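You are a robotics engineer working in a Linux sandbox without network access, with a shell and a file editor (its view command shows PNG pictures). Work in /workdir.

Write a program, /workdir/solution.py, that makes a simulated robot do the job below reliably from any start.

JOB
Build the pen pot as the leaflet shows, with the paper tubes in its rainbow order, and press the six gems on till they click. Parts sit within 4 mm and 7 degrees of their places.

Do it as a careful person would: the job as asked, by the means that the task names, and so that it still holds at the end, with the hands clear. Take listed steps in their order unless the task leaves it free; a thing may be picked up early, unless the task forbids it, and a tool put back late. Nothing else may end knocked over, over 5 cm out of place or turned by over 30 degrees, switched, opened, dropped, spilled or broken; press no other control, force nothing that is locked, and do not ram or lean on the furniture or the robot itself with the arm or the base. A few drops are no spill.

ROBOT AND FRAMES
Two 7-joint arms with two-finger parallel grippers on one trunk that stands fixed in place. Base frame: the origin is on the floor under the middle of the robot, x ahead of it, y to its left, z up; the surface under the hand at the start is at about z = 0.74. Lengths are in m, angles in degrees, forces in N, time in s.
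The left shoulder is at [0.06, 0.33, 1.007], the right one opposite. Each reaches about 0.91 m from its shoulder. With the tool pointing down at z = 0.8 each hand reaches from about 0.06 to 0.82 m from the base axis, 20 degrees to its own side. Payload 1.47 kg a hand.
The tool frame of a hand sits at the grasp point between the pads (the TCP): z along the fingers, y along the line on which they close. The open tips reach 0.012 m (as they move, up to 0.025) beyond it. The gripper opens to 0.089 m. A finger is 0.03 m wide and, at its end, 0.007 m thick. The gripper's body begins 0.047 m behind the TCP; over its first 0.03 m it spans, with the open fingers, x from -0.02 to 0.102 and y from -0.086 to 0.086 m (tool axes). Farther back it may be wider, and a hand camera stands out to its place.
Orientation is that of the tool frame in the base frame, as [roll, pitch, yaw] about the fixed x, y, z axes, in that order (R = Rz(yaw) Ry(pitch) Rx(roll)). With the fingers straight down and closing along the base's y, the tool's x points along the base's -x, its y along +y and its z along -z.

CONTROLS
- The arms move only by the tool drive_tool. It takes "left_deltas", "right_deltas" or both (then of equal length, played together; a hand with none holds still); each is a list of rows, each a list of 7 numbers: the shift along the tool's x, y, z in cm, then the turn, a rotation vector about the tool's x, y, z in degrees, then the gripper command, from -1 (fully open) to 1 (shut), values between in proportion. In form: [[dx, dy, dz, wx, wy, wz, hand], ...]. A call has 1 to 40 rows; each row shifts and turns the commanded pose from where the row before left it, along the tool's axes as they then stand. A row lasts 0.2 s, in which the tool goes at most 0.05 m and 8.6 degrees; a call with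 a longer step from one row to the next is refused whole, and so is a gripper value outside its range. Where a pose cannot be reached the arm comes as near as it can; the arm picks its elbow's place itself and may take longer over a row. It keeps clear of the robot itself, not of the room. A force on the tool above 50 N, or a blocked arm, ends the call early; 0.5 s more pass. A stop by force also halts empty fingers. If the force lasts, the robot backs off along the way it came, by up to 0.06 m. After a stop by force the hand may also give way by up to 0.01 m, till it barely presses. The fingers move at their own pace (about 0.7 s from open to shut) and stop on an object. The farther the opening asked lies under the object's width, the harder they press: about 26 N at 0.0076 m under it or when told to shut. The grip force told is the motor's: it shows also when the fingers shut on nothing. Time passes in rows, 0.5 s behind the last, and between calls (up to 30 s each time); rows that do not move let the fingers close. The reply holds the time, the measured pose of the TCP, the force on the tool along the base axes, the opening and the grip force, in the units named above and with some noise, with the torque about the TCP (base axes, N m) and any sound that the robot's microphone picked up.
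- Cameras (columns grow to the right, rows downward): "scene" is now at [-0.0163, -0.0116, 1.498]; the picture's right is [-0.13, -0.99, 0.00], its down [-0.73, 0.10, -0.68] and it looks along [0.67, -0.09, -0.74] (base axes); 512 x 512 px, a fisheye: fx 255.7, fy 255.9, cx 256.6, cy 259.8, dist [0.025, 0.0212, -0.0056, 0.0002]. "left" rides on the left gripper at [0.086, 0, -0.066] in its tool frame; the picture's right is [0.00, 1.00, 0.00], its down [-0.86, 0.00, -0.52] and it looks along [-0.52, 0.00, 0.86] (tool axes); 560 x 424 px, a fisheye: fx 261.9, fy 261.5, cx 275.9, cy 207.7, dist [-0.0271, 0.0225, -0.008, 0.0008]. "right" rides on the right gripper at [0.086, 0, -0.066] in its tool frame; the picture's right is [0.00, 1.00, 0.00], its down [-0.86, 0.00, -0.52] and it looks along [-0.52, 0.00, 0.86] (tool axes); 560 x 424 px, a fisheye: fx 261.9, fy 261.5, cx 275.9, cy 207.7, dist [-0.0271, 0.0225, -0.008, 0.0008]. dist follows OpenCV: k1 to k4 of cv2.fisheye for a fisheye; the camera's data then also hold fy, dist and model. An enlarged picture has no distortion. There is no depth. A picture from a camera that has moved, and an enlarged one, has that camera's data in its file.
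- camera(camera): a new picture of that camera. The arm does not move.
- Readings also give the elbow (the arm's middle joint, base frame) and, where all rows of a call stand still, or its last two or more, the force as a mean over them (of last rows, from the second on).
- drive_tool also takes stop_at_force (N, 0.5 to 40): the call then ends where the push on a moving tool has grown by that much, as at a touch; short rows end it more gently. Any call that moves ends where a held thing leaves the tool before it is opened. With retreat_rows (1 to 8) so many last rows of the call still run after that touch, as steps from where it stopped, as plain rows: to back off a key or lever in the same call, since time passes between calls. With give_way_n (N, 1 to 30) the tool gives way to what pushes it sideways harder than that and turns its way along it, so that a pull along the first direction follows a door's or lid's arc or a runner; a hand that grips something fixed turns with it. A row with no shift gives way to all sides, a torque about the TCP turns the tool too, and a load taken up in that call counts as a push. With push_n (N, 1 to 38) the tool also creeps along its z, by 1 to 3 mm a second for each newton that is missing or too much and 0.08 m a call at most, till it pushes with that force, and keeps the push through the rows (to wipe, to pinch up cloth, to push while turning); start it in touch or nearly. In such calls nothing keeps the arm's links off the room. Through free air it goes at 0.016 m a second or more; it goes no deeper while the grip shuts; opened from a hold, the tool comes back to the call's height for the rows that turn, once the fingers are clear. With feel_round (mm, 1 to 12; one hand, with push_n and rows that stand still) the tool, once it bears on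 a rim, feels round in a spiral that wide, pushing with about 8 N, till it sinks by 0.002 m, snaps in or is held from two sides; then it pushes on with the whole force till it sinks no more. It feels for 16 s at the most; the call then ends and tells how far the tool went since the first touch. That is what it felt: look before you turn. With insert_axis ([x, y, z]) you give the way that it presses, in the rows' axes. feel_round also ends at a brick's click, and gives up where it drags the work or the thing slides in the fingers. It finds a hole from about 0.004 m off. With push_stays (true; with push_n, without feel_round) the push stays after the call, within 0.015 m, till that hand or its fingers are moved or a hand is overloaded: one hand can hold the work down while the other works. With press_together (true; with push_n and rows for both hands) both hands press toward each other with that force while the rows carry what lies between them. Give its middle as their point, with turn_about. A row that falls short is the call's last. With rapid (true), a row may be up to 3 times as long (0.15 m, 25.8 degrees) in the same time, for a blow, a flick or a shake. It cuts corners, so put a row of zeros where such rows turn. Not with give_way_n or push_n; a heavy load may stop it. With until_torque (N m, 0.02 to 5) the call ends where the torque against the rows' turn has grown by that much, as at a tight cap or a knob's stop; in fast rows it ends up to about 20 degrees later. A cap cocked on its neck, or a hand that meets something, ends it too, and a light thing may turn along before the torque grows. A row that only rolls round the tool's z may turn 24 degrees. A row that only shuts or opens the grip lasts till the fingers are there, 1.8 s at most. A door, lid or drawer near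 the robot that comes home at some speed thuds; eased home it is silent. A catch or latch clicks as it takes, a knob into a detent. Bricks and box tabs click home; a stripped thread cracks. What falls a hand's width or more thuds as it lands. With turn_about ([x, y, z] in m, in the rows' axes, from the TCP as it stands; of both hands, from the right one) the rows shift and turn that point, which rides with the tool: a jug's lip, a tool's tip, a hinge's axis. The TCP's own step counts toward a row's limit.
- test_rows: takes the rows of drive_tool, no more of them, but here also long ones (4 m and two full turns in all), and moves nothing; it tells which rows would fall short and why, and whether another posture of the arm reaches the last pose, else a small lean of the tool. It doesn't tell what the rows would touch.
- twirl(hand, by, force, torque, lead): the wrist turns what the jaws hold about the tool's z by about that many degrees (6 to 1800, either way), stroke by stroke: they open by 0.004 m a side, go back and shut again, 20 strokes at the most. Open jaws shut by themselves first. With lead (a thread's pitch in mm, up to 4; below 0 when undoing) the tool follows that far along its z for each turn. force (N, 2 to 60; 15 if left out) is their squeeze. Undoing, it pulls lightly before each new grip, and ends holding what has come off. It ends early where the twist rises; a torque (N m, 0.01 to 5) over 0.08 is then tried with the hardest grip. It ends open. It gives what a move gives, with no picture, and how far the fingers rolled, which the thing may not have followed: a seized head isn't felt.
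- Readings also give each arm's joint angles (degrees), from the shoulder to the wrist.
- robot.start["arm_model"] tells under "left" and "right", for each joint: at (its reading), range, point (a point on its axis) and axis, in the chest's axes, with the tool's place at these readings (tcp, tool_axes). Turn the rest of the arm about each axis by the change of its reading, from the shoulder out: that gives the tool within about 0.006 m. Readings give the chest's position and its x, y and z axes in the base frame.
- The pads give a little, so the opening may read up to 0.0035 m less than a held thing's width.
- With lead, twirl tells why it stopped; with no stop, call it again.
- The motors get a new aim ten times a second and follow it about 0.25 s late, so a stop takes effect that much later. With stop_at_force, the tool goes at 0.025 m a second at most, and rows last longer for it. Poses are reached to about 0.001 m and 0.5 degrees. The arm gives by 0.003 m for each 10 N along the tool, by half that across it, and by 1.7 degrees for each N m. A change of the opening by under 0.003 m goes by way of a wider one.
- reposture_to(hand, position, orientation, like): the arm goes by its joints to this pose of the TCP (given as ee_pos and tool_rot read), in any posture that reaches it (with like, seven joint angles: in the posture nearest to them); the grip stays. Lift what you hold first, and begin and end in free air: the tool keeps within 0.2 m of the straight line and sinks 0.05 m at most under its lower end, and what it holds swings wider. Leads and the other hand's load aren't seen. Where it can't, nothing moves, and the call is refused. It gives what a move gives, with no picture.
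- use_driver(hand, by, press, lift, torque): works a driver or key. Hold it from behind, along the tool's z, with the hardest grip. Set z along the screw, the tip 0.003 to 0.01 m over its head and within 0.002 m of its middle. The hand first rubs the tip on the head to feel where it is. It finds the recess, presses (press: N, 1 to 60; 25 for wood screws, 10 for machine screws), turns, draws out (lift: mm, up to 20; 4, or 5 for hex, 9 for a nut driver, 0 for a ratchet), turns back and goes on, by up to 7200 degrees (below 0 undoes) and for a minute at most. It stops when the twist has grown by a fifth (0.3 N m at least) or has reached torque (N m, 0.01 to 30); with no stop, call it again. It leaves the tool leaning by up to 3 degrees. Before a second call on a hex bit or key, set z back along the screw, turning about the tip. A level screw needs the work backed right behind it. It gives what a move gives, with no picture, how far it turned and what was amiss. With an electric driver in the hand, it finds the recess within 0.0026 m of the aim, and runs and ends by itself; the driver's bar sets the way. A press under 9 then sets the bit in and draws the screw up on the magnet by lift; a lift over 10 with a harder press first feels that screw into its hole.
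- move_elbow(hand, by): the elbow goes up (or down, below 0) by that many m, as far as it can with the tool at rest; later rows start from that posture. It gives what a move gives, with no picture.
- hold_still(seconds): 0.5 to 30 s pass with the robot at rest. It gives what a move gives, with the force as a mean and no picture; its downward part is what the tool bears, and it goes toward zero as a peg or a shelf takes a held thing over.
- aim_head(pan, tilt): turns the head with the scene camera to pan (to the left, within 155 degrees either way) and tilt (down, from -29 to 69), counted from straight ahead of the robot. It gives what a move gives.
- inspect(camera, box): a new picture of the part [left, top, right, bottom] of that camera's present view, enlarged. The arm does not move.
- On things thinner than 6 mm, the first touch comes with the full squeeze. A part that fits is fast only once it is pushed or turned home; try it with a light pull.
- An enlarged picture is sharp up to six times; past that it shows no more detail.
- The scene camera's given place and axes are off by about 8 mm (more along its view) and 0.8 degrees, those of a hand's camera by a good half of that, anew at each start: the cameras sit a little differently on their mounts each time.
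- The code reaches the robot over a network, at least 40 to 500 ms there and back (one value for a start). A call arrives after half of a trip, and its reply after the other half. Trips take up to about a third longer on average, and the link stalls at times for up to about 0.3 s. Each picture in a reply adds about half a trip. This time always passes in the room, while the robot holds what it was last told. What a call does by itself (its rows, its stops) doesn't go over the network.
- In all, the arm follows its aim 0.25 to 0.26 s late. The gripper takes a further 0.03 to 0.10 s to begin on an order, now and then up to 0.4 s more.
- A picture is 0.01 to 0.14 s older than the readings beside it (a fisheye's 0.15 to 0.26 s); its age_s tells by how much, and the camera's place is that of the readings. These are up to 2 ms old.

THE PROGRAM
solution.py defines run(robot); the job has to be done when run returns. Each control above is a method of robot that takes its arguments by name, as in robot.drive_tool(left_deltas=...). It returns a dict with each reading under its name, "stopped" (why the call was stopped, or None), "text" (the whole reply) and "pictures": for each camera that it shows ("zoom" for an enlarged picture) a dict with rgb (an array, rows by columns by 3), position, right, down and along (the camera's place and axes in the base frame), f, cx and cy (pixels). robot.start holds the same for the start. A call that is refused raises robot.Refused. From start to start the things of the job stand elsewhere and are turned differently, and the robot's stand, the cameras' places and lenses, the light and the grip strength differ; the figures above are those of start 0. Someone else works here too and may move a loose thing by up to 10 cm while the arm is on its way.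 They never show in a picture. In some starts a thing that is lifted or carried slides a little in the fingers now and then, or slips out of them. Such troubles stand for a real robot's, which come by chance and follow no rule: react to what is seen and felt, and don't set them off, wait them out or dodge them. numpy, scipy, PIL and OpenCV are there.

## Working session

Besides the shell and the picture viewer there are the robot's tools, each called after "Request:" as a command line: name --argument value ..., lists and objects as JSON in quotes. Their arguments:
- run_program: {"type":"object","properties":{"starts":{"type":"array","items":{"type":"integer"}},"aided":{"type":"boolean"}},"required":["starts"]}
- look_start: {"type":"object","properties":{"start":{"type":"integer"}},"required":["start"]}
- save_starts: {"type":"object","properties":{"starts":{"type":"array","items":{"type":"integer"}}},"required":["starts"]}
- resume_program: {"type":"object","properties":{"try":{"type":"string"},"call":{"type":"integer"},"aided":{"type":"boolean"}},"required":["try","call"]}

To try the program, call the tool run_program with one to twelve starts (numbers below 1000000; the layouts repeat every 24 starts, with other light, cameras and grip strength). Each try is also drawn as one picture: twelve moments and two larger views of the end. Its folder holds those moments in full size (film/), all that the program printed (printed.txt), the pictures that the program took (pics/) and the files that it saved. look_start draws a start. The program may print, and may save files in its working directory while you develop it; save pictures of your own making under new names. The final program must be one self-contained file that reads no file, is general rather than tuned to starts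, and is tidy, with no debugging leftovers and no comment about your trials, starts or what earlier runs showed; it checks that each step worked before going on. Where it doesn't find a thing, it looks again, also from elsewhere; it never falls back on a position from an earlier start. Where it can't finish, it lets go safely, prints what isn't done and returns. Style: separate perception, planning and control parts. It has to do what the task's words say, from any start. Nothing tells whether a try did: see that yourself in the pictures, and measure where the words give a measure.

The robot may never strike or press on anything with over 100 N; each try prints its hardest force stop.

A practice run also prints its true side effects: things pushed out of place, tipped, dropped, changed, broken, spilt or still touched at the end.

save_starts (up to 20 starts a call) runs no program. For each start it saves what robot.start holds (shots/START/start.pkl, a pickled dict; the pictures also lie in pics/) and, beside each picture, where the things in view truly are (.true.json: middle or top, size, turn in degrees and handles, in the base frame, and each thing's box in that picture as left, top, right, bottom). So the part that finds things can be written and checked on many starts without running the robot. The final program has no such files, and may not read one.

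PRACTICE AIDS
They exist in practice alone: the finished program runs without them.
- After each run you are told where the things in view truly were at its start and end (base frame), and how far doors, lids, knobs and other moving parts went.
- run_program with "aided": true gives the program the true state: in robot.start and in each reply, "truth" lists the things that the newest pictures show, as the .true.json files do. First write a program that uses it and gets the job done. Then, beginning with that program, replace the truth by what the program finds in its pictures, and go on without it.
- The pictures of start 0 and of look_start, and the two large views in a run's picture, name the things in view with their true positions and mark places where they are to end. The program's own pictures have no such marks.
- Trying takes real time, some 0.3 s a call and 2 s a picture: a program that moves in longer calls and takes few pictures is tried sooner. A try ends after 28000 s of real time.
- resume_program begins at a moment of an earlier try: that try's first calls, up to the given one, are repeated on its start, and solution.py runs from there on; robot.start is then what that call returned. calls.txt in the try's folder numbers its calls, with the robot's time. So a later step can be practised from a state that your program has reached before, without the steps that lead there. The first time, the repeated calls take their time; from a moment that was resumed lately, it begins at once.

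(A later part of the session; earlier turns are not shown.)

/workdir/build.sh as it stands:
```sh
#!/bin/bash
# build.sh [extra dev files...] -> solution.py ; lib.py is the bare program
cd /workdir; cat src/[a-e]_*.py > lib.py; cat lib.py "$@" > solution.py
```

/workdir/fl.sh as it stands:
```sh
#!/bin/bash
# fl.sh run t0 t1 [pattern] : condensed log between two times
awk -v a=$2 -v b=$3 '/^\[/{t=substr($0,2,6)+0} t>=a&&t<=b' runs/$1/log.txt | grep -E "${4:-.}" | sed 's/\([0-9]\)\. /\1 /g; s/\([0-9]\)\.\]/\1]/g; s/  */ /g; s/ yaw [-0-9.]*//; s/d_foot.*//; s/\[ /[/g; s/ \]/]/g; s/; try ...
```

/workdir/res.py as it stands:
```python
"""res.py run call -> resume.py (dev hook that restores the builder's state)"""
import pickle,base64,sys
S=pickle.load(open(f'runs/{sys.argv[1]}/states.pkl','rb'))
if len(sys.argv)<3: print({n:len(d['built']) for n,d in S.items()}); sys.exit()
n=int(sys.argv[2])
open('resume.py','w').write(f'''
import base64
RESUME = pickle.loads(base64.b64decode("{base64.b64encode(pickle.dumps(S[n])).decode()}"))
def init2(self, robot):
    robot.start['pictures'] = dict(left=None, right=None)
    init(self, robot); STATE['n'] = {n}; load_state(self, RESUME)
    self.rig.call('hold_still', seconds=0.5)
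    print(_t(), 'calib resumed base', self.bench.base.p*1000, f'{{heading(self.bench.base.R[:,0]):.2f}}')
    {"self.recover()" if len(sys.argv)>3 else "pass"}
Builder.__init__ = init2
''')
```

```bash
cd /workdir && python res.py 035_start175; cat dev.py; ./fl.sh 035_start175 700 1200 "" | head -80
```

```text
{33: 0, 46: 0, 63: 1, 80: 2, 96: 3, 111: 4, 126: 5, 142: 6, 159: 7, 177: 8, 194: 9, 214: 10, 233: 11, 252: 12, 271: 13, 287: 14, 304: 15, 325: 16, 335: 16, 349: 16, 369: 17, 391: 18, 412: 19, 461: 19, 475: 19, 521: 19, 534: 19, 580: 19, 593: 19, 639: 19, 653: 19, 699: 19, 712: 19, 758: 19, 771: 19, 817: 19, 831: 19, 840: 19, 854: 19, 900: 19, 913: 19, 959: 19, 973: 19, 982: 19, 996: 19, 1042: 19}


# ---- development hooks (not part of the final program) ----
import pickle, time, traceback, sys
np.set_printoptions(precision=1, suppress=True, linewidth=200)
VIEWS, STATE, JOINTS = [], {}, []
_print, LOG = print, []
def print(*a, file=None):
    line = ' '.join(map(str, a)); LOG.append(line)
    if not line.startswith('['): _print(f"{STATE['b'].rig.readings['clock']:.0f}s step {len(STATE['b'].bench.built) if STATE['b'].bench else '-'}", line.replace('; trying again', '')[:150])
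def _t(): return f"[{STATE['b'].rig.readings['clock']:6.1f} #{STATE['n']}]"
def _tell(p):
    if not isinstance(p, Part): return str(p)
    return f"{p} foot{p.pose.p*1000} top{p.top*1000} tilt {p.pose.tilt:.1f} yaw {heading(p.pose.R[:,0]):.1f} sc {p.score:.2f}"
_call = Rig.call
def call(self, control, **a):
    STATE['n'] = STATE.get('n', 0) + 1
    r = _call(self, control, **a)
    extra = [l for l in r['text'].split('\n') if l.startswith('heard')] + ([r['stopped'][:75]] if r['stopped'] else [])
    if extra: print(_t(), '   >>', extra)
    if control == 'drive_tool':
        side = 'left' if 'left_deltas' in a else 'right'; arm = STATE['b'].arms[side]; q = r[side + '_joint angles']
        JOINTS.append((STATE['n'], side, arm.pose.p, arm.pose.R, q, r[side + '_elbow']))
        if q[5] < 15 or abs(q[4]) > 100 or max(abs(q[0]), abs(q[2]), abs(q[6])) > 165: print(_t(), '   !! joints', side, q, f'bend {bend_of(side, arm.pose):.0f} twist {twist_of(side, arm.pose):.0f}')
    return r
Rig.call = call
def _keep(view, tag, **k):
    VIEWS.append(dict(n=STATE['n'], tag=tag, jpg=cv2.imencode('.png', (view.rgb/1.5).clip(0,255).astype(np.uint8))[1], camera=(view.camera.p, view.camera.R), f=view.focal, c=view.centre,
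                      tool=view.tool and (view.tool.p, view.tool.R), bare=cv2.imencode('.png', view.bare)[1], **{a: [(p.kind.name, p.colour, p.pose.p, p.pose.R, p.score) for p in v if p] for a, v in k.items()}))
DEPTH = [0]
def _wrap(name, pick):
    f = globals()[name]
    def g(view, *a, **k):
        DEPTH[0] += 1
        try: r = f(view, *a, **k)
        finally: DEPTH[0] -= 1
        if not DEPTH[0]:
            like = a[pick]; vs = view if isinstance(view, list) else [view]
            for v in vs: _keep(v, name, like=[like], got=[r])
            print(_t(), f'  v{len(VIEWS)-1}', name, f'x{len(vs)}' * (len(vs) > 1), _tell(r), '' if r is None else f'd_top{(r.top-like.top)*1000} d_foot{(r.pose.p-like.pose.p)*1000}')
        return r
    globals()[name] = g
for _n, _i in (('sight', 0), ('measure_held', 0), ('measure_at', 0), ('fit_outline', 0), ('measure_fallen', 0)): _wrap(_n, _i)
_next = Planner.next_move
def next_move(self, goals):
    t = time.process_time(); m = _next(self, goals)
    print(_t(), '  plan', f'{time.process_time()-t:.1f}s picks {len(self.picks)}', m and f"{m.side} cost {m.cost:.1f} tool tilt {180-m.pick.tilt:.0f} twist {twist_of(m.side, m.pick):.0f} " + ('direct' if m.goals is goals else f'to tilts {sorted({round(g.tilt) for g in m.goals})}'))
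    return m
Planner.next_move = next_move
_notice = Bench.notice
def notice(self, view, screens=()):
    old = list(self.loose); _notice(self, view, screens); _keep(view, 'notice', like=old, got=self.loose)
    new = [p for p in self.loose if not any(q.kind is p.kind and q.colour == p.colour and apart(p.middle, q.middle) < .008 and p.stands == q.stands for q in old)]
    gone = [p for p in old if not any(q.kind is p.kind and q.colour == p.colour and apart(p.middle, q.middle) < .008 and p.stands == q.stands for q in self.loose)]
    sh = lambda L: ' '.join(f"{p}{p.middle[:2]*1000}{'' if p.stands else 'L'}:{p.score:.2f}" for p in L)
    print(_t(), f'  v{len(VIEWS)-1} notice', len(self.loose), ('NEW ' + sh(new) if new and old else ''), ('GONE ' + sh(gone) if gone else ''))
Bench.notice = notice
_cal = calibrate
def calibrate(shots, mounts, base):
    m, b, e = _cal(shots, mounts, base)
    print(_t(), 'calib', [len(s[2]) for s in shots], 'base', b.p*1000, f'{heading(b.R[:,0]):.2f} misfit {e*1000:.2f}', [((m[h].p-CAMERA_MOUNT.p)*1000, turn_between(CAMERA_MOUNT.R, m[h].R)*10) for h in m])
    for s in shots: _keep(s[1], 'beads')
    return m, b, e
calibrate.__name__ = 'calibrate'
_fetch = Builder.fetch
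def fetch(self, part, goals):
    print(_t(), 'STEP', len(self.bench.built), _tell(part))
    arm, g = _fetch(self, part, goals)
    print(_t(), '  took', arm.side, f'twist {twist_of(arm.side, arm.pose):.0f} lean {np.degrees(np.arcsin(arm.pose.R[2,0])):.0f} open {self.rig.readings[arm.side+"_opening"]}', 'direct' if g is goals else 'ASIDE')
    return arm, g
Builder.fetch = fetch
_bring = Arm.bring
def bring(self, goal, pace=0.03, **o):
    before = (self.held.pose.p-goal.p)*1000
    r = _bring(self, goal, pace, **o)
    if o: print(_t(), '  guarded from', before, 'to', (self.held.pose.p-goal.p)*1000, 'F', self.rig.readings[self.side+'_wrist_force'], f'twist {twist_of(self.side, self.pose):.0f}')
    return r
Arm.bring = bring
_init = Builder.__init__
def init(self, robot):
    STATE['b'] = self; _init(self, robot)
Builder.__init__ = init
def _pp(p): return p and (p.kind.name, p.colour, p.pose.p, p.pose.R, p.score)
def _up(t): return t and Part({k.name: k for k in (TUBE, LINER, COLLAR, GEM, STORE_PEG)}[t[0]], t[1], Pose(t[2], t[3]), t[4])
STATES = {}
def dump_state(b):
    B = b.bench
    if b.head_error is not None: STATES[STATE['n']] = dict(base=(B.base.p, B.base.R), leaf=(B.leaflet.foot.p, B.leaflet.foot.R, B.leaflet.half_width), built={s: _pp(p) for s, p in B.built.items()},
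        loose=[_pp(p) for p in B.loose], pegs=[_pp(p) for p in B.pegs], err=b.head_error, step=b.step, snaps=b.rig.snaps,
        arms={s: (a.mount.p, a.mount.R, a.gains, a.aim.p, a.aim.R, a.asked, a.parked, {k: v for k, v in a.lens.items() if k != 'rgb'}) for s, a in b.arms.items()})
def load_state(b, d):
    B = b.bench = Bench(Pose(*d['base']), Leaflet(Pose(*d['leaf'][:2]), d['leaf'][2])); B.built = {s: _up(p) for s, p in d['built'].items()}
    B.loose, B.pegs, b.head_error, b.step, b.rig.snaps = [_up(p) for p in d['loose']], [_up(p) for p in d['pegs']], d['err'], d['step'], d['snaps']
    for s, a in b.arms.items():
        t = d['arms'][s]; a.mount, a.gains, a.aim, a.asked, a.parked, a.lens = Pose(t[0], t[1]), t[2], Pose(t[3], t[4]), t[5], t[6], dict(t[7], rgb=np.zeros((424, 560, 3)))
def _marked(name):
    f = getattr(Builder, name)
    def g(self):
        if not any(a.load for a in self.arms.values()): dump_state(self)
        return f(self)
    setattr(Builder, name, g)
_marked('go_on'); _marked('recover')
_travel = Arm.travel
def travel(self, bench, target, opening=None):
    _travel(self, bench, target, opening)
    e = np.linalg.norm(self.pose.p - target.p); el = self.rig.readings[self.side + '_elbow']
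    if e > 0.005 or bench.off_wall(np.array(el)) < 0.17: print(_t(), f'   !! travel off {e*1000:.1f} elbow gap {bench.off_wall(np.array(el))*1000:.0f}')
Arm.travel = travel
_run = run
def run(robot):
    try: _run(robot)
    except Exception: traceback.print_exc(file=sys.stdout)
    finally: pickle.dump(STATES, open('states.pkl', 'wb')); pickle.dump(VIEWS, open('views.pkl', 'wb')); pickle.dump(JOINTS, open('joints.pkl', 'wb')); print(_t(), 'end'); open('log.txt', 'w').write('\n'.join(LOG) + '\n')
_lip = Builder.look_into_pot
def look_into_pot(self, arm, radius):
    v = _lip(self, arm, radius); P = list(self.bench.built.values()); _keep(v, 'ring', got=P)
    print(_t(), f'  v{len(VIEWS)-1} ring', [round(float(sample(v.share(p.colour), v.project(p.pose(ring((p.kind.radius + p.kind.bore) / 2, p.kind.height, 24)))).mean()), 2) for p in P])
    return v
Builder.look_into_pot = look_into_pot
_cc = Builder.centre_collar
def centre_collar(self, arm):
    a = arm.held.pose.p; n = STATE['n']; _cc(self, arm); s = self.bench.seated(self.step).pose.p
    print(_t(), '  centre from', (a - s) * 1000, 'to', (arm.held.pose.p - s) * 1000, 'calls', STATE['n'] - n, 'F', self.rig.readings[arm.side + '_wrist_force'])
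Builder.centre_collar = centre_collar
[701 #391] v100 at gem foot[544 -22.7 863] top[544 -22.4 876] tilt 1.3 sc 0.74 d_top[-0.2 0.9 0.4] 
[701 #391] STEP 18 gem foot[343 -246 739] top[343 -246 752] tilt 0.0 sc 1.00
[708 #393] v101 notice 1 
[708 #393] plan 0.0s picks 65 right cost 7.7 tool tilt 24 twist -16 direct
[712 #396] v102 sight gem foot[343 -247 739] top[343 -247 752] tilt 0.0 sc 0.77 d_top[-0.7 0.1 0] 
[717 #398] took right twist -16 lean -24 open 0.014 direct
[720 #400] v103 held gem foot[518 -39.5 897] top[518 -39.5 909] tilt 0.2 sc 0.92 d_top[0.2 -0 0] 
[720 #401] v104 fit_outline collar foot[545 -54.2 843] top[544 -54.3 862] tilt 0.5 sc 0.81 d_top[-0.2 0.5 -0.5] 
[723 #402] guarded from [0.5 -1 25.4] to [0.2 0.6 -0.5] F [-0.6, -0.1, -0.9] twist -17
[728 #405] >> ['heard: snap', ' 11 (right hand): touch
[728 #405] guarded from [-0.1 -0 14.8] to [0.4 0.3 9.4] F [-1.1, 0.3, 0.3] twist -17
[733 #409] centre from [0.2 0.8 0.4] to [0.4 -0.4 0.5] calls 4 F [0.5, 0.4, 0.4]
[736 #412] v105 at gem foot[517 -39.5 863] top[517 -39.6 875] tilt 0.9 sc 0.86 d_top[-0.3 -0.5 0.4] 
[743 #420] v106 notice 0 
[747 #422] v107 notice 0 
[750 #424] v108 notice 0 
[753 #426] v109 notice 0 
[756 #428] v110 notice 0 
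[763 #433] v111 notice 0 
[766 #435] v112 notice 0 
[769 #437] v113 notice 0 
[772 #439] v114 notice 0 
[780 #444] v115 notice 0 
[783 #446] v116 notice 0 
[786 #448] v117 notice 0 
[789 #450] v118 notice 0 
[796 #455] v119 notice 0 
[798 #457] v120 notice 0 
[802 #459] v121 notice 0 
[804 #461] v122 notice 0 
no gem is to be found
[813 #466] v123 ring [0.0, 0.0, 0.0, 0.0, 0.0, 0.0, 0.0, 0.0, 0.0, 0.0, 0.0, 0.0, 0.0, 0.57, 0.57, 1.0, 1.0, 0.99, 0.82]
[820 #475] v124 notice 0 
[822 #480] v125 notice 0 
[827 #482] v126 notice 0 
[829 #484] v127 notice 0 
[833 #486] v128 notice 0 
[835 #488] v129 notice 0 
[843 #493] v130 notice 0 
[845 #495] v131 notice 0 
[848 #497] v132 notice 0 
[851 #499] v133 notice 0 
[859 #504] v134 notice 0 
[862 #506] v135 notice 0 
[865 #508] v136 notice 0 
[868 #510] v137 notice 0 
[875 #515] v138 notice 0 
[878 #517] v139 notice 0 
[881 #519] v140 notice 0 
[884 #521] v141 notice 0 
no gem is to be found
[892 #526] v142 ring [0.0, 0.0, 0.0, 0.0, 0.0, 0.0, 0.0, 0.0, 0.0, 0.0, 0.0, 0.0, 0.0, 0.62, 0.46, 1.0, 1.0, 1.0, 0.91]
[898 #534] v143 notice 0 
[900 #539] v144 notice 0 
[904 #541] v145 notice 0 
[907 #543] v146 notice 0 
[910 #545] v147 notice 0 
[913 #547] v148 notice 0 
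[920 #552] v149 notice 0 
[923 #554] v150 notice 0 
[926 #556] v151 notice 0 
[929 #558] v152 notice 0 
[937 #563] v153 notice 0 
[940 #565] v154 notice 0 
[943 #567] v155 notice 0 
[945 #569] v156 notice 0 
[953 #574] v157 notice 0 
[955 #576] v158 notice 0 
[958 #578] v159 notice 0 
[961 #580] v160 notice 0 
no gem is to be found
[970 #585] v161 ring [0.0, 0.0, 0.0, 0.0, 0.0, 0.0, 0.0, 0.0, 0.0, 0.0, 0.0, 0.0, 0.0, 0.62, 0.73, 1.0, 1.0, 0.65, 0.68]
[976 #593] v162 notice 0 
[978 #598] v163 notice 0 
[983 #600] v164 notice 0 
[985 #602] v165 notice 0 
[988 #604] v166 notice 0 
[991 #606] v167 notice 0 
[998 #611] v168 notice 0 
[1001 #613] v169 notice 0 
```

```bash
cd /workdir && python res.py 035_start175 412 && ./build.sh dev.py resume.py; ./fl.sh 035_start152 960 1080 "" | head -50;  ./fl.sh 035_start173 0 2000 "not where|slip" 
```

```text
[971 #449] v115 notice 0 
[985 #456] v118 fallen x3 gem foot[706 -190 751] top[700 -194 741] tilt 145 sc 0.90 d_top[0.9 2.2 -10] 
[985 #456] plan 0.6s picks 10 right cost 26.8 tool tilt 0 twist 168 to tilts [75, 90, 100]
[1014 #460] took right twist 168 lean -0 open 0.0144 ASIDE
[1022 #464] v119 held gem foot[468 -110 897] top[465 -99.6 891] tilt 118 sc 0.49 d_top[0.2 0.2 -8.7] 
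[1031 #466] v120 held gem foot[465 -200 901] top[468 -211 895] tilt 118 sc 0.60 d_top[-0.6 1.6 -5.7] 
the gem sits badly in the fingers
[1035 #468] v121 held gem foot[465 -201 905] top[468 -210 897] tilt 129 sc 0.58 d_top[0.1 0 0.1] 
[1043 #470] guarded from [-0.6 -0.3 34.5] to [-0.2 0.1 0.1] F [-0.3, -0.6, 0.8] twist -93
[1057 #477] v122 ring [0.0, 0.0, 0.0, 0.0, 0.0, 0.0, 0.0, 0.0, 0.0, 0.0, 0.0, 0.0, 0.11, 0.55, 0.99, 1.0, 0.89, 0.53, 0.73]
[1065 #485] v123 notice 1 NEW gem[464 -206]:0.22 GONE gem[466 -205]L:0.58
[1065 #485] STEP 19 gem foot[464 -206 747] top[464 -206 759] tilt 0.0 sc 0.22
[1074 #487] v124 notice 1 
[1074 #487] plan 0.6s picks 390 right cost 4.6 tool tilt 12 twist -2 direct
[1079 #489] v125 sight None 
the gem is not where it was seen
```

Request:
resume_program --try "035_start175" --call 412

```text
start 175: the program ran to its end; ended at 1002 s after 111 calls; force stops 0; side effects: none; picture: runs/036_start175/film.png
truly, at the start (base frame, m): paper tube middle [0.54, 0.15, 0.795], turned -90.0 degrees; paper tube middle [0.54, -0.195, 0.795], turned -90.0 degrees; paper tube middle [0.61, 0.085, 0.795], turned -90.0 degrees; paper tube middle [0.61, -0.26, 0.795], turned -90.0 degrees; paper tube middle [0.61, 0.215, 0.795], turned -90.0 degrees; paper tube middle [0.54, -0.325, 0.795], turned -90.0 degrees; paper tube middle [0.61, -0.195, 0.795], turned -90.0 degrees; paper tube middle [0.61, 0.15, 0.795], turned -90.0 degrees; paper tube middle [0.54, -0.26, 0.795], turned -90.0 degrees; paper tube middle [0.54, 0.085, 0.795], turned -90.0 degrees; paper tube middle [0.61, -0.325, 0.795], turned -90.0 degrees; paper tube middle [0.54, 0.215, 0.795], turned -90.0 degrees; card liner middle [0.444, 0.142, 0.795],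 turned 66.0 degrees; stud collar middle [0.456, 0.271, 0.76], turned -18.0 degrees; press-on gem middle [0.328, -0.124, 0.746], turned 115.0 degrees; press-on gem middle [0.527, -0.144, 0.754], turned -84.0 degrees
truly, at the end (base frame, m): paper tube middle [0.545, -0.085, 0.807], turned -104.0 degrees; paper tube middle [0.56, -0.081, 0.807], turned -72.0 degrees; paper tube middle [0.519, -0.04, 0.807], turned -106.0 degrees; paper tube middle [0.515, -0.055, 0.807], turned -79.0 degrees; paper tube middle [0.519, -0.07, 0.807], turned -91.0 degrees; paper tube middle [0.559, -0.029, 0.807], turned -69.0 degrees; paper tube middle [0.545, -0.025, 0.807], turned -85.0 degrees; paper tube middle [0.53, -0.028, 0.807], turned -105.0 degrees; paper tube middle [0.571, -0.07, 0.807], turned -77.0 degrees; paper tube middle [0.575, -0.055, 0.807], turned -70.0 degrees; paper tube middle [0.571, -0.04, 0.807], turned -75.0 degrees; paper tube middle [0.53, -0.081, 0.807], turned -98.0 degrees; card liner middle [0.545, -0.055, 0.807], turned 68.0 degrees; stud collar middle [0.545, -0.055, 0.856], turned -29.0 degrees; press-on gem middle [0.572, -0.039, 0.869], turned -155.0 degrees; press-on gem middle [0.545, -0.023, 0.869], turned -68.0 degrees
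1002s step 20 The pen pot is built.
```

```bash
cd /workdir; ./fl.sh 036_start175 0 2000 "" | head -70;  ./fl.sh 035_start152 1065 1200 "" | head -30; cat fl.sh
```

```text
[737 #413] calib resumed base [545 -54.8 747] -0.05
[744 #421] v0 notice 1 
[744 #421] STEP 19 gem foot[604 -215 747] top[604 -215 760] tilt 0.0 sc 0.01
[750 #423] v1 notice 0 GONE gem[604 -215]:0.01
[750 #423] plan 0.2s picks 56 right cost 4.5 tool tilt 0 twist 63 direct
[753 #425] v2 sight None 
[756 #427] v3 notice 1 
[771 #433] v6 fallen x3 gem foot[612 -218 760] top[611 -219 748] tilt 178 sc 0.87 d_top[0.7 1.8 -12.3] 
[771 #433] plan 7.5s picks 912 right cost 2.8 tool tilt 42 twist 79 to tilts [130]
[801 #438] took right twist 79 lean 42 open 0.014 ASIDE
[806 #440] v7 held gem foot[469 99.3 908] top[464 91 900] tilt 129 sc 0.94 d_top[0.3 0.3 -0] 
[812 #442] >> [' 15 (right hand): touch
[812 #442] guarded from [-1.1 0.4 32.4] to [-0.8 0.1 8.4] F [0.8, -0.3, 0.5] twist 13
[814 #444] STEP 19 gem foot[466 99.5 759] top[462 91.2 751] tilt 129 sc 0.94
[823 #449] v8 notice 1 NEW gem[461 90.8]:0.11 GONE gem[464 95.3]L:0.94
[823 #449] plan 0.4s picks 402 left cost 3.5 tool tilt 0 twist 1 direct
[827 #451] v9 sight None 
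[833 #454] v10 notice 1 
[847 #462] v13 fallen x3 gem foot[466 99.4 759] top[461 91 751] tilt 131 sc 0.89 d_top[-0.6 0.3 -9.1] 
[847 #462] plan 6.9s picks 2472 left cost 2.3 tool tilt 24 twist 90 to tilts [75, 90, 100]
[877 #467] took left twist 90 lean 24 open 0.0141 ASIDE
[880 #469] v14 held gem foot[468 100 905] top[462 89.7 903] tilt 99.5 sc 0.96 d_top[0.2 0 0.4] 
[886 #471] >> [' 15 (left hand): touch
[886 #471] guarded from [0.3 0.8 31.8] to [1.1 -0.3 7.5] F [-1.7, 0.1, 0.1] twist 89
[889 #473] STEP 19 gem foot[469 100 755] top[463 89.6 753] tilt 100 sc 0.96
[894 #476] v15 notice 1 NEW gem[465 94.5]:0.46 GONE gem[466 95]L:0.96
[894 #476] plan 0.5s picks 405 left cost 3.5 tool tilt 0 twist 0 direct
[899 #478] v16 sight None 
[904 #481] v17 notice 1 
[917 #488] v20 fallen x3 gem foot[470 101 755] top[463 90.8 755] tilt 89.7 sc 0.91 d_top[-2 -3.5 -4.8] 
[917 #488] plan 2.1s picks 2689 left cost 3.5 tool tilt 6 twist -89 to tilts [0, 15, 30]
[949 #493] took left twist -89 lean -6 open 0.0142 ASIDE
[953 #495] v21 held gem foot[465 98.3 899] top[463 92.2 910] tilt 30.5 sc 0.95 d_top[-0.1 0.2 -0.3] 
[959 #497] >> [' 15 (left hand): touch
[959 #497] guarded from [-1.1 0.5 32.5] to [0.2 0.6 7.9] F [-0.3, -0.8, 0.9] twist -77
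[961 #500] v22 sight gem foot[466 100 747] top[466 100 760] tilt 0.0 sc 0.78 d_top[1 4.5 -2.5] 
[961 #500] STEP 19 gem foot[466 100 747] top[466 100 760] tilt 0.0 sc 0.78
[969 #503] v23 notice 1 
[969 #503] plan 0.4s picks 405 left cost 3.3 tool tilt 0 twist -31 direct
[973 #505] v24 sight gem foot[466 100 747] top[466 100 760] tilt 0.0 sc 0.88 d_top[-0.7 0.6 0] 
[977 #507] took left twist -31 lean -0 open 0.0142 direct
[981 #509] v25 held gem foot[517 -71.8 897] top[517 -71.7 909] tilt 0.7 sc 0.89 d_top[-0 -0.3 -0] 
[981 #510] v26 fit_outline collar foot[545 -55.5 844] top[545 -55.5 863] tilt 0.3 sc 0.88 d_top[-0.1 -0.7 0.4] 
[983 #511] guarded from [-0.2 -1 25.1] to [0.1 0.3 0.1] F [0.6, 0.2, 1.3] twist -19
[988 #513] >> ['heard: snap', ' 12 (left hand): touch
[988 #513] guarded from [-0 0.4 14.6] to [-0.3 -0.6 8.8] F [0.3, -0.7, 0.2] twist -19
[993 #517] centre from [-0.4 -1.4 -0.2] to [0.5 -0.3 -0] calls 4 F [-0.5, -1.0, 1.6]
[995 #520] v27 at gem foot[517 -71 863] top[517 -71.1 876] tilt 0.7 sc 0.81 d_top[0.3 -1.1 0.7] 
The pen pot is built.
[1001 #523] end
[1065 #485] v123 notice 1 NEW gem[464 -206]:0.22 GONE gem[466 -205]L:0.58
[1065 #485] STEP 19 gem foot[464 -206 747] top[464 -206 759] tilt 0.0 sc 0.22
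[1074 #487] v124 notice 1 
[1074 #487] plan 0.6s picks 390 right cost 4.6 tool tilt 12 twist -2 direct
[1079 #489] v125 sight None 
[1086 #492] v126 notice 1 NEW gem[491 -283]:0.60 GONE gem[465 -203]:0.43
[1086 #492] plan 0.4s picks 268 right cost 4.8 tool tilt 12 twist 9 direct
[1091 #494] v127 sight None 
[1097 #497] v128 notice 1 
[1111 #503] v131 fallen x3 gem foot[494 -291 754] top[488 -279 754] tilt 90.1 sc 0.95 d_top[-1.4 2.8 -5.2] 
[1111 #503] plan 3.4s picks 3015 right cost 3.2 tool tilt 6 twist 103 to tilts [0, 15, 30]
[1150 #510] took right twist 103 lean -6 open 0.0145 ASIDE
[1154 #512] v132 held gem foot[468 -209 900] top[468 -203 910] tilt 29.4 sc 0.92 d_top[0.3 -0.6 -0.5] 
[1161 #514] >> [' 16 (right hand): touch
[1161 #514] guarded from [-0.3 -0.5 32.1] to [0.3 -0.6 7.2] F [-0.1, -0.8, 0.9] twist 74
[1164 #517] v133 sight None 
[1164 #517] STEP 19 gem foot[467 -206 748] top[467 -206 761] tilt 0.0 sc 1.00
[1173 #520] v134 notice 1 
[1173 #520] plan 0.6s picks 381 right cost 4.8 tool tilt 0 twist 59 direct
[1178 #522] v135 sight gem foot[467 -211 747] top[467 -211 759] tilt 0.0 sc 0.83 d_top[0.9 0.1 0] 
[1183 #524] took right twist 59 lean 0 open 0.0144 direct
[1187 #526] v136 held gem foot[519 28.2 895] top[519 28 907] tilt 0.9 sc 0.79 d_top[0.5 -0.3 0] 
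[1187 #527] v137 fit_outline collar foot[545 43.6 843] top[545 43.5 862] tilt 0.3 sc 0.75 d_top[0.5 -1.6 0] 
[1191 #528] guarded from [-0.1 1.8 24.3] to [1.5 -0 0.7] F [0.2, 0.3, -0.6] twist 82
#!/bin/bash
# fl.sh run t0 t1 [pattern] : condensed log between two times
awk -v a=$2 -v b=$3 '/^\[/{t=substr($0,2,6)+0} t>=a&&t<=b' runs/$1/log.txt | grep -E "${4:-.}" | sed 's/\([0-9]\)\. /\1 /g; s/\([0-9]\)\.\]/\1]/g; s/  */ /g; s/ yaw [-0-9.]*//; s/d_foot.*//; s/\[ /[/g; s/ \]/]/g; s/; trying again//; s/\([0-9]\{3\}\)\.[0-9]/\1/g; s/measure_//; s/stopped in row//; s/the force on the tool changed.*/touch/' | cut -c1-170
```

View /workdir/runs/036_start175/film.png

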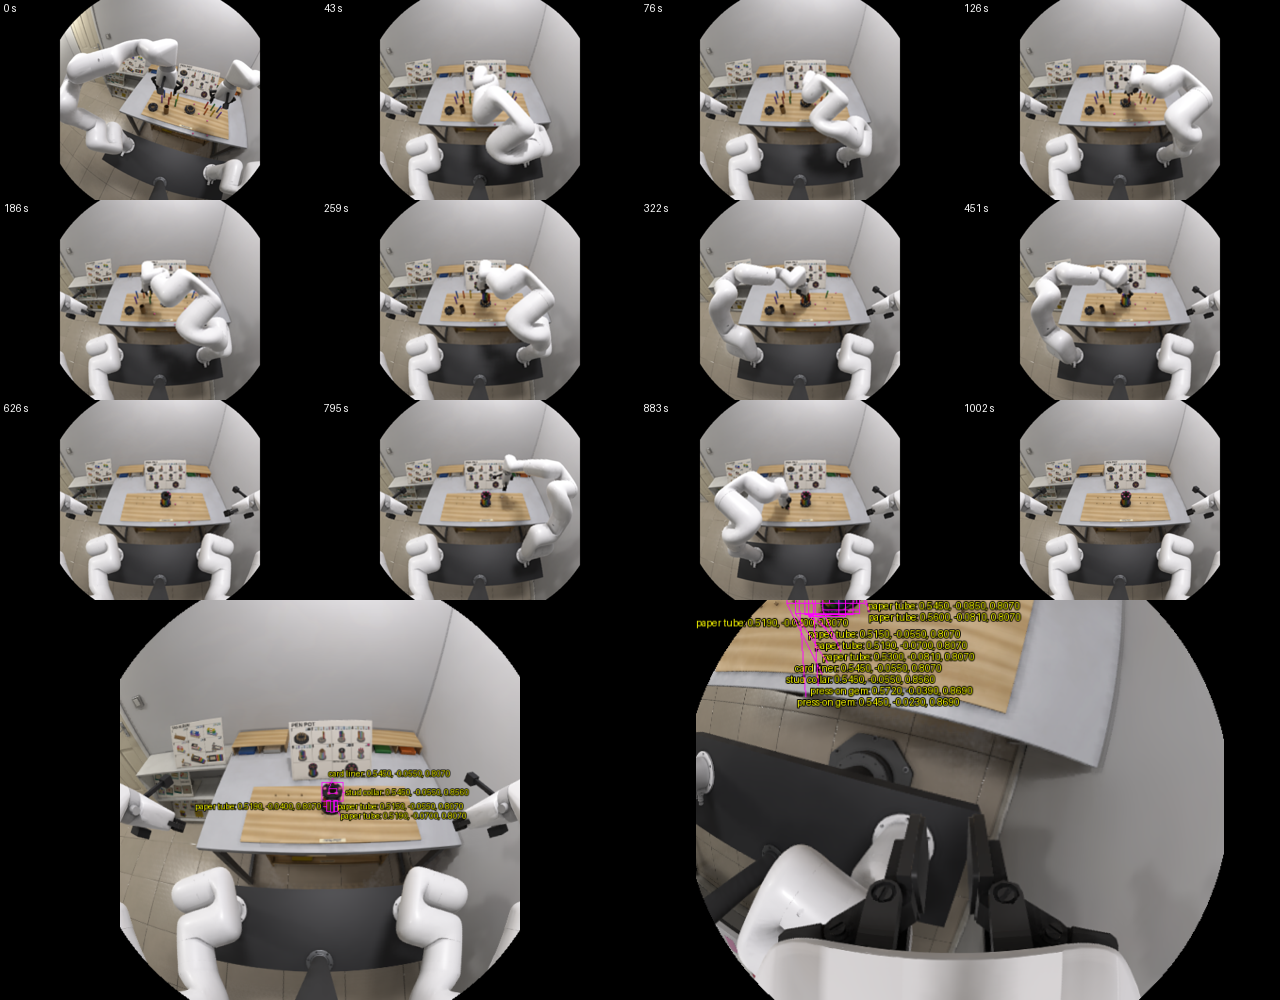

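```bash
cd /workdir && sed -n 1,370p src/b_perception.py
```

```text
# ======================================================================================================
# Perception
# ======================================================================================================

MAT_RGB = np.array([178.0, 150.0, 108.0])  # pictures are balanced so that the mat has this colour
HUES = {  # hue, its half range, least and most saturation
    "red": (0, 14, 0.50, 2), "orange": (22, 7, 0.58, 2), "yellow": (49, 9, 0.55, 2),
    "green": (120, 50, 0.30, 2), "blue": (218, 25, 0.22, 2), "purple": (278, 28, 0.25, 2),
    "pink": (328, 18, 0.40, 2), "brown": (30, 8, 0.51, 2), "cream": (42, 25, 0.09, 0.28),
}
LYING = toward(np.arange(0, 180, 5.0))
ALL_WAYS = np.vstack([ring(math.sin(a), math.cos(a), 1 + round(28 * math.sin(a))) for a in np.linspace(0, math.pi, 15)])


def ramp(x, middle, width):
    return np.clip((x - middle) / width + 0.5, 0, 1)


def blurred(image, sigma):
    return cv2.GaussianBlur(image, (0, 0), sigma)


def sample(image, pixels, outside=0.0):
    """The image's values at an array of sub-pixel places."""
    flat = pixels.reshape(-1, 2).astype(np.float32)
    block = np.vstack([flat, np.zeros((-len(flat) % 1024, 2), np.float32)]).reshape(-1, 1024, 2)
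    values = cv2.remap(image, block, None, cv2.INTER_LINEAR, borderValue=(outside,) * 4)
    return values.reshape(-1, *image.shape[2:])[:len(flat)].reshape(pixels.shape[:-1] + image.shape[2:])


def covers(polygon, pixel):
    return cv2.pointPolygonTest(polygon, tuple(pixel), False) >= 0


class View:
    """An undistorted picture and the pose of the camera that took it."""

    def __init__(self, rgb, camera, focal, centre, tool=None):
        self.rgb, self.camera, self.focal, self.centre = rgb, camera, focal, np.array(centre, float)
        self.tool, self._shares = tool, {}

    def project(self, points):
        local = (np.asarray(points) - self.camera.p) @ self.camera.R
        return self.centre + self.focal * local[..., :2] / np.maximum(local[..., 2:], 1e-3)

    def on_level(self, pixels, z):
        flat = (np.asarray(pixels) - self.centre) / self.focal
        rays = np.concatenate([flat, np.ones_like(flat[..., :1])], -1) @ self.camera.R.T
        return self.camera.p + rays * (z - self.camera.p[2]) / np.minimum(rays[..., 2:], -1e-3)

    def scale(self, point):
        """Pixels a metre at this point."""
        return self.focal / max((point - self.camera.p) @ self.camera.axis, 1e-3)

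    def shows(self, pixels):
        return np.all((pixels >= 0) & (pixels <= np.array(self.rgb.shape[1::-1]) - 1), axis=-1)

    def tinted(self, gains):
        return View(self.rgb * np.float32(gains), self.camera, self.focal, self.centre, self.tool)

    def shifted(self, by):
        return View(self.rgb, self.camera.shifted(by), self.focal, self.centre, self.tool)

    def silhouette(self, points):
        return cv2.convexHull(np.round(self.project(points)).clip(-30000, 30000).astype(np.int32))

    @cached_property
    def bare(self):
        """1 where the picture counts, 0 where it is screened off."""
        return np.ones(self.rgb.shape[:2], np.uint8)

    def mask(self, points):
        return cv2.fillConvexPoly(np.zeros_like(self.bare), self.silhouette(points), 1) & self.bare

    def without(self, screens=(), parts=()):
        """The view without what lies behind the screens (sets of points), and without the pixels of the parts."""
        view = copy(self)
        for patch in (*map(self.mask, screens), *(patch_seen(self, part, 0.0015) for part in parts)):
            view.bare = view.bare & (1 - patch)
        return view

    def hides(self, part, share):
        """Whether more than this share of the part is screened off."""
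        return sample(self.bare, self.project(part.hull)).mean() < 1 - share

    def has_in_sight(self, part, others):
        """Whether the part lies in the picture, with neither a screen nor one of the others before it."""
        distance = np.linalg.norm(part.top - self.camera.p)
        nearer = [other.hull for other in others
                  if other is not part and np.linalg.norm(other.top - self.camera.p) < distance]
        return self.shows(self.project(part.surroundings(0.006))).all() and not self.without(nearer).hides(part, 0.2)

    @cached_property
    def hsv(self):
        return cv2.split(cv2.cvtColor(blurred(self.rgb, 0.8), cv2.COLOR_RGB2HSV))

    @cached_property
    def redness(self):
        return np.log((self.rgb[..., 0] + 12) / (self.rgb[..., 1] + 12))

    @cached_property
    def tones(self):
        """The picture scaled so that a clear edge is a step of 1, and a fourth layer that sets off pink."""
        return blurred(np.dstack([np.sqrt(self.rgb) / 1.5, 5 * self.redness.clip(0.05, 0.6)]), 1.0)

    def share(self, colour):
        """How far each pixel has this colour, 0 to 1."""
        if colour not in self._shares:
            hue, saturation, value = self.hsv
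            if colour == "black":
                share = ramp(-value, -85, 30) * ramp(-saturation * value, -22, 10)
            else:
                middle, spread, least, most = HUES[colour]
                if colour in ("red", "orange"):  # shade makes orange deeper and redder, the mat's sheen makes red paler
                    hue = hue + 25 * (saturation - 0.75)
                share = (ramp(-np.abs(wrap(hue - middle)), -spread, spread / 2) * ramp(saturation, least, 0.08)
                         * ramp(-saturation, -most, 0.08) * ramp(saturation * value, 12, 8))
            self._shares[colour] = share.astype(np.float32)
        return self._shares[colour] * self.bare

    def spots(self, colour, spacing):
        """Pixels of this colour, on a grid."""
        step = max(1, int(spacing))
        return np.argwhere(self.share(colour)[::step, ::step] > 0.4)[:, ::-1] * float(step)


def fisheye_pixels(lens, camera, points):
    """Where the points lie in the plain picture of a camera with this lens."""
    local = camera.inverse()(points)
    off_axis = np.hypot(local[:, 0], local[:, 1]) + 1e-9
    angle = np.arctan2(off_axis, local[:, 2])
    radius = angle * np.polyval([*lens["dist"][::-1], 1], angle ** 2)
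    return local[:, :2] * (radius / off_axis)[:, None] * (lens["f"], lens["fy"]) + (lens["cx"], lens["cy"])


def stitch(views, corners, focal):
    """One picture from several enlargements of the same camera, just wide enough for the corners."""
    pixels = View(None, views[0].camera, focal, (0, 0)).project(corners)
    centre, size = -pixels.min(0), np.ptp(pixels, axis=0).astype(int)
    whole = np.zeros((size[1], size[0], 3), np.float32)
    for view in sorted(views, key=lambda v: v.focal):
        k = focal / view.focal
        warp = np.column_stack([k * np.eye(2), centre - k * view.centre])
        cv2.warpAffine(view.rgb, warp, tuple(map(int, size)), whole, borderMode=cv2.BORDER_TRANSPARENT)
    return View(whole, views[0].camera, focal, centre)


def white_balance(view, base):
    """Gains that give the mat round the base its standard colour."""
    pixels = view.project(base + np.vstack([ring(r, 0, 90) for r in (0.065, 0.075, 0.085)]))
    colours = sample(view.rgb, pixels[view.shows(pixels)])
    brightness = colours.sum(axis=1)
    return (MAT_RGB / np.median(colours[brightness >= np.median(brightness)], axis=0)).astype(np.float32)


# ---------------------------------------------- Finding -----------------------------------------------

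def best_of(scores, places, least, spacing, count=8):
    """Indices of the highest scores that keep their distance from each other."""
    chosen, scores = [], scores.copy()
    while len(chosen) < count and len(scores) and scores.max() > least:
        chosen.append(int(scores.argmax()))
        scores[apart(places, places[chosen[-1]]) < spacing] = -1
    return chosen


def find_discs(view, level, inside, outside):
    """Places on a level where the picture is black at the offsets inside and not at those outside.

    Returns (score, place), the best first.
    """
    black = view.share("black")
    scale = view.scale(view.on_level(np.array(black.shape[::-1]) / 2, level))
    spots = view.spots("black", 0.008 * scale)
    cells = np.round(view.on_level(spots, level)[:, None, :2] / 0.008 + ring(4, 0, 8)[:, :2]).reshape(-1, 2)
    cells = np.unique(cells[np.abs(cells).max(axis=1) < 150], axis=0)
    if not len(cells):
        return []

    def contrast(places):
        return (sample(black, view.project(places[:, None] + inside)).mean(axis=1)
                - sample(black, view.project(places[:, None] + outside), 0.5).mean(axis=1))

    places = np.column_stack([cells * 0.008, np.full(len(cells), level)])
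    fine = np.mgrid[-6:7, -6:7, :1].reshape(3, -1).T * 0.001
    found = []
    for i in best_of(contrast(places), places, 0.1, 0.04):
        scores = contrast(places[i] + fine)
        found.append((float(scores.max()), places[i] + fine[scores >= scores.max() - 0.02].mean(axis=0)))
    return sorted(found, key=lambda f: -f[0])


def find_bases(view, mat):
    """Places at mat level, each rated from 0 to 1, that look like the base: a black disc with pale pegs and beads."""
    inside = np.vstack([ring(0.041, 0, 24), ring(0.006, 0, 6), ring(0.0485, 0, 24)])
    pegs = ring(PEG_CIRCLE, PEG_HEIGHT - BASE_HEIGHT - 0.006, 60)
    for score, place in find_discs(view, mat + BASE_HEIGHT, inside, ring(0.059, -0.004, 32)):
        pale = 1 - sample(view.share("black"), view.project(place + pegs), 1.0).mean()
        beads, middle = find_beads(view, place - BASE_HEIGHT * UP)
        yield score * min(pale / 0.5, 1) * len(beads) / BEAD_COUNT, middle


def find_collars(view, mat):
    inside = np.vstack([ring(0.023, 0, 16), ring(0.031, 0, 20), ring(0.040, 0, 32)])
    outside = np.vstack([ring(0.054, -0.009, 32), ring(0.008, -0.004, 8), ring(0.003, -0.004, 3)])
    level = [Part(COLLAR, "black", Pose(place - COLLAR.height * UP), score)
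             for score, place in find_discs(view, mat + COLLAR.height, inside, outside) if score > 0.4]
    return level + [replace(part, score=0.3 * part.score) for part in find_patches(view, COLLAR, "black", mat, 0.2)]


def rod_contrast(view, kind, colour, middles, axis):
    """How much better the colour fills the outline of each cylinder than the band round it."""
    sight = unit(middles - view.camera.p)
    side = unit(np.cross(axis, sight))
    along = np.cross(sight, side)
    bulge = np.cross(axis, side)
    bulge *= np.sign(dot(bulge, along))
    half, r, gap = axis * kind.height / 2, kind.radius, 0.003
    inside = [half * s + side * r * t for s in np.linspace(-1, 1, 7) for t in (-0.5, 0, 0.5)]
    inside += [(half + bulge * r * 0.6) * s for s in (-1, -1, 1, 1)]
    flanks = [half * s + side * (r + gap) * t for s in np.linspace(-0.9, 0.9, 5) for t in (-1, 1)]
    ends = [(half + bulge * r + along * gap * t) * s for s in (-1, 1) for t in (0.7, 2)]

    def mean(offsets):
        return sample(view.share(colour), view.project(middles + np.array(offsets))).mean(axis=0)

    return mean(inside) - 0.7 * mean(flanks) - 0.3 * mean(ends)


def top_contrast(view, kind, colour, tops):
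    """How much better the colour fills the top of each standing cylinder than the band beyond it."""
    face = ring((kind.radius + kind.bore) / 2, 0, 8)[:, None]
    beyond = (kind.radius + 0.003) * toward(heading(tops - view.camera.p) + np.linspace(-90, 90, 5)[:, None])
    inside, outside = (sample(view.share(colour), view.project(tops + offsets)) for offsets in (face, beyond))
    return inside.mean(axis=0) - outside.mean(axis=0)


def rod_spots(view, kind, colour, mat):
    scale = view.scale(view.on_level(np.array(view.rgb.shape[1::-1]) / 2, mat + kind.height / 2))
    return view.spots(colour, max(0.002, kind.radius / 6) * scale)


def find_standing(view, kind, colour, mat):
    """Upright tubes or liners. Their sides mirror the mat when seen from above, so the tops count double."""
    tops = view.on_level(rod_spots(view, kind, colour, mat), mat + kind.height)
    if not len(tops):
        return []
    middles = tops - kind.height / 2 * UP
    scores = (top_contrast(view, kind, colour, tops) + rod_contrast(view, kind, colour, middles, UP)) / 2
    return [part_about(kind, colour, middles[i], UP, float(scores[i]))
            for i in best_of(scores, middles, 0.35, 2 * kind.radius)]


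def find_lying(view, kind, colour, mat):
    """Tubes or liners that lie on their sides."""
    places = view.on_level(rod_spots(view, kind, colour, mat), mat + kind.radius)
    rods = []
    for axis in LYING if len(places) else ():
        spine = places + np.multiply.outer(np.linspace(-0.45, 0.45, 5), axis * kind.height)[:, None]
        middles = places[sample(view.share(colour), view.project(spine)).mean(axis=0) > 0.5]
        if len(middles):
            scores = rod_contrast(view, kind, colour, middles, axis)
            rods += [(scores[i], middles[i], axis) for i in best_of(scores, middles, 0.35, 2 * kind.radius, 4)]
    if not rods:
        return []
    scores, middles, axes = map(np.array, zip(*rods))
    return [part_about(kind, colour, middles[i], axes[i], float(scores[i]))
            for i in best_of(scores, middles, 0.35, 2 * kind.radius)]


def find_patches(view, kind, colour, mat, least, pixels=None):
    """Patches of the colour or the pixels, taken for standing parts and rated by how near their size is to theirs."""
    pixels = view.share(colour) > 0.5 if pixels is None else pixels
    _, _, stats, centres = cv2.connectedComponentsWithStats(pixels.astype(np.uint8))
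    parts, height = [], 0.64 * kind.height
    for area, centre in zip(stats[1:, cv2.CC_STAT_AREA], centres[1:]):
        place = view.on_level(centre, mat + height)
        size = area / (2.7 * (kind.radius * view.scale(place)) ** 2)
        if least < size < 4:
            parts.append(Part(kind, colour, Pose(place - height * UP), min(size, 1.0)))
    return sorted(parts, key=lambda part: -part.score)


def find_shaded_gems(view, mat):
    """Gems that lie on their stones: in the shade these look dark red, as a tube might."""
    gems = find_patches(view, GEM, "pink", mat, 0.04, (view.redness > 0.45) & view.bare)
    return [replace(gem, score=0.1 * gem.score) for gem in gems]


def explained(view, part, others, margin=0.0):
    """Whether the patch of the picture that shows the part may belong to one of the others."""
    outlines = [view.silhouette(other.surroundings(margin)) for other in others]
    spine = view.project(np.linspace(part.pose.p, part.top, 9))
    return np.mean([any(covers(polygon, pixel) for polygon in outlines) for pixel in spine]) > 0.4


def distinct(view, parts):
    """The parts, best first, without those that only explain the same patch of the picture again."""
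    kept = []
    for part in sorted(parts, key=lambda p: -p.score):
        if not explained(view, part, kept):
            kept.append(part)
    return kept


def find_parts(view, kind, colour, mat):
    """Likely places of such parts, the best first; good to a few millimetres."""
    if kind is GEM:
        return find_patches(view, kind, colour, mat, 0.04)
    if kind is COLLAR:
        return find_collars(view, mat)
    lying = [replace(rod, score=rod.score - 0.2) for rod in find_lying(view, kind, colour, mat)]
    return distinct(view, find_standing(view, kind, colour, mat) + lying)


def find_leaflet(view, base):
    """The leaflet, from the lower edge of the cream patch behind the base; None if not seen."""
    cell, origin = 0.002, base + (Leaflet.OVER_TABLE - MAT_THICKNESS) * UP
    grid = origin + np.moveaxis(np.mgrid[0.08:0.45:cell, -0.5:0.5:cell, :1], 0, -1)[:, :, 0]
    cream = (blurred(sample(view.share("cream"), view.project(grid)), 1) > 0.5).astype(np.uint8)
    cream = cv2.morphologyEx(cream, cv2.MORPH_OPEN, np.ones((5, 5), np.uint8))
    count, labels, stats, _ = cv2.connectedComponentsWithStats(cream)
    large = [i for i in range(1, count) if stats[i, cv2.CC_STAT_AREA] * cell ** 2 > 0.004]
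    if not large:
        return None
    hull = cv2.approxPolyDP(cv2.convexHull(cv2.findNonZero(np.isin(labels, large).astype(np.uint8))), 3, True)
    corners = grid[hull[:, 0, 1], hull[:, 0, 0]]
    edges = [(a, b) for a, b in zip(corners, np.roll(corners, 1, axis=0))
             if 0.3 < abs(a[1] - b[1]) < 0.6 and abs(a[0] - b[0]) < 0.5 * abs(a[1] - b[1])]
    if not edges:
        return None
    a, b = min(edges, key=lambda edge: edge[0][0] + edge[1][0])
    return Leaflet(Pose((a + b) / 2, turn(UP, wrap(heading(a - b) - 90, 180))), apart(a, b) / 2 + 0.015)


# --------------------------------------------- Measuring ----------------------------------------------

def robust_fit(misfit, x, trust=1.0, rounds=4):
    """Least squares that lets outliers go; misfits and unknowns both come in units of their spread."""
    for _ in range(rounds):
        errors = misfit(x)
        slopes = np.column_stack([(misfit(x + step) - errors) / 1e-4 for step in 1e-4 * np.eye(len(x))])
        step = np.zeros(len(x))
        for _ in range(5):
            weighted = slopes.T * trust / (1 + (errors + slopes @ step) ** 2)
            step = -np.linalg.solve(weighted @ slopes + np.eye(len(x)), weighted @ errors + x)
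        x = x + step
    return x


def glints(view, size, point):
    """Pixels of the pale grey dots, of about this size, that lie on black: beads and studs."""
    sigma = 0.28 * size * view.scale(point)
    grey = np.minimum(view.rgb.min(axis=2), 130)
    peak = blurred(grey, sigma) - blurred(grey, 2.8 * sigma)
    window = np.ones((2 * int(1.5 * sigma) + 1,) * 2, np.uint8)
    _, saturation, _ = view.hsv
    rows, columns = np.nonzero((peak == cv2.dilate(peak, window)) & (peak > 5) & (saturation < 0.3)
                               & (blurred(view.share("black"), 4 * sigma) > 0.3))
    pixels = np.column_stack([columns, rows]).astype(float)
    if len(pixels):
        for step in np.eye(2):
            before, here, after = (sample(peak, pixels + k * step) for k in (-1, 0, 1))
            pixels += np.outer(np.clip(0.5 * (before - after) / (before - 2 * here + after - 1e-9), -1, 1), step)
    return pixels


def find_beads(view, near, within=0.03):
    """Pixels of the beads round the base's rim, and the middle of their circle."""
```

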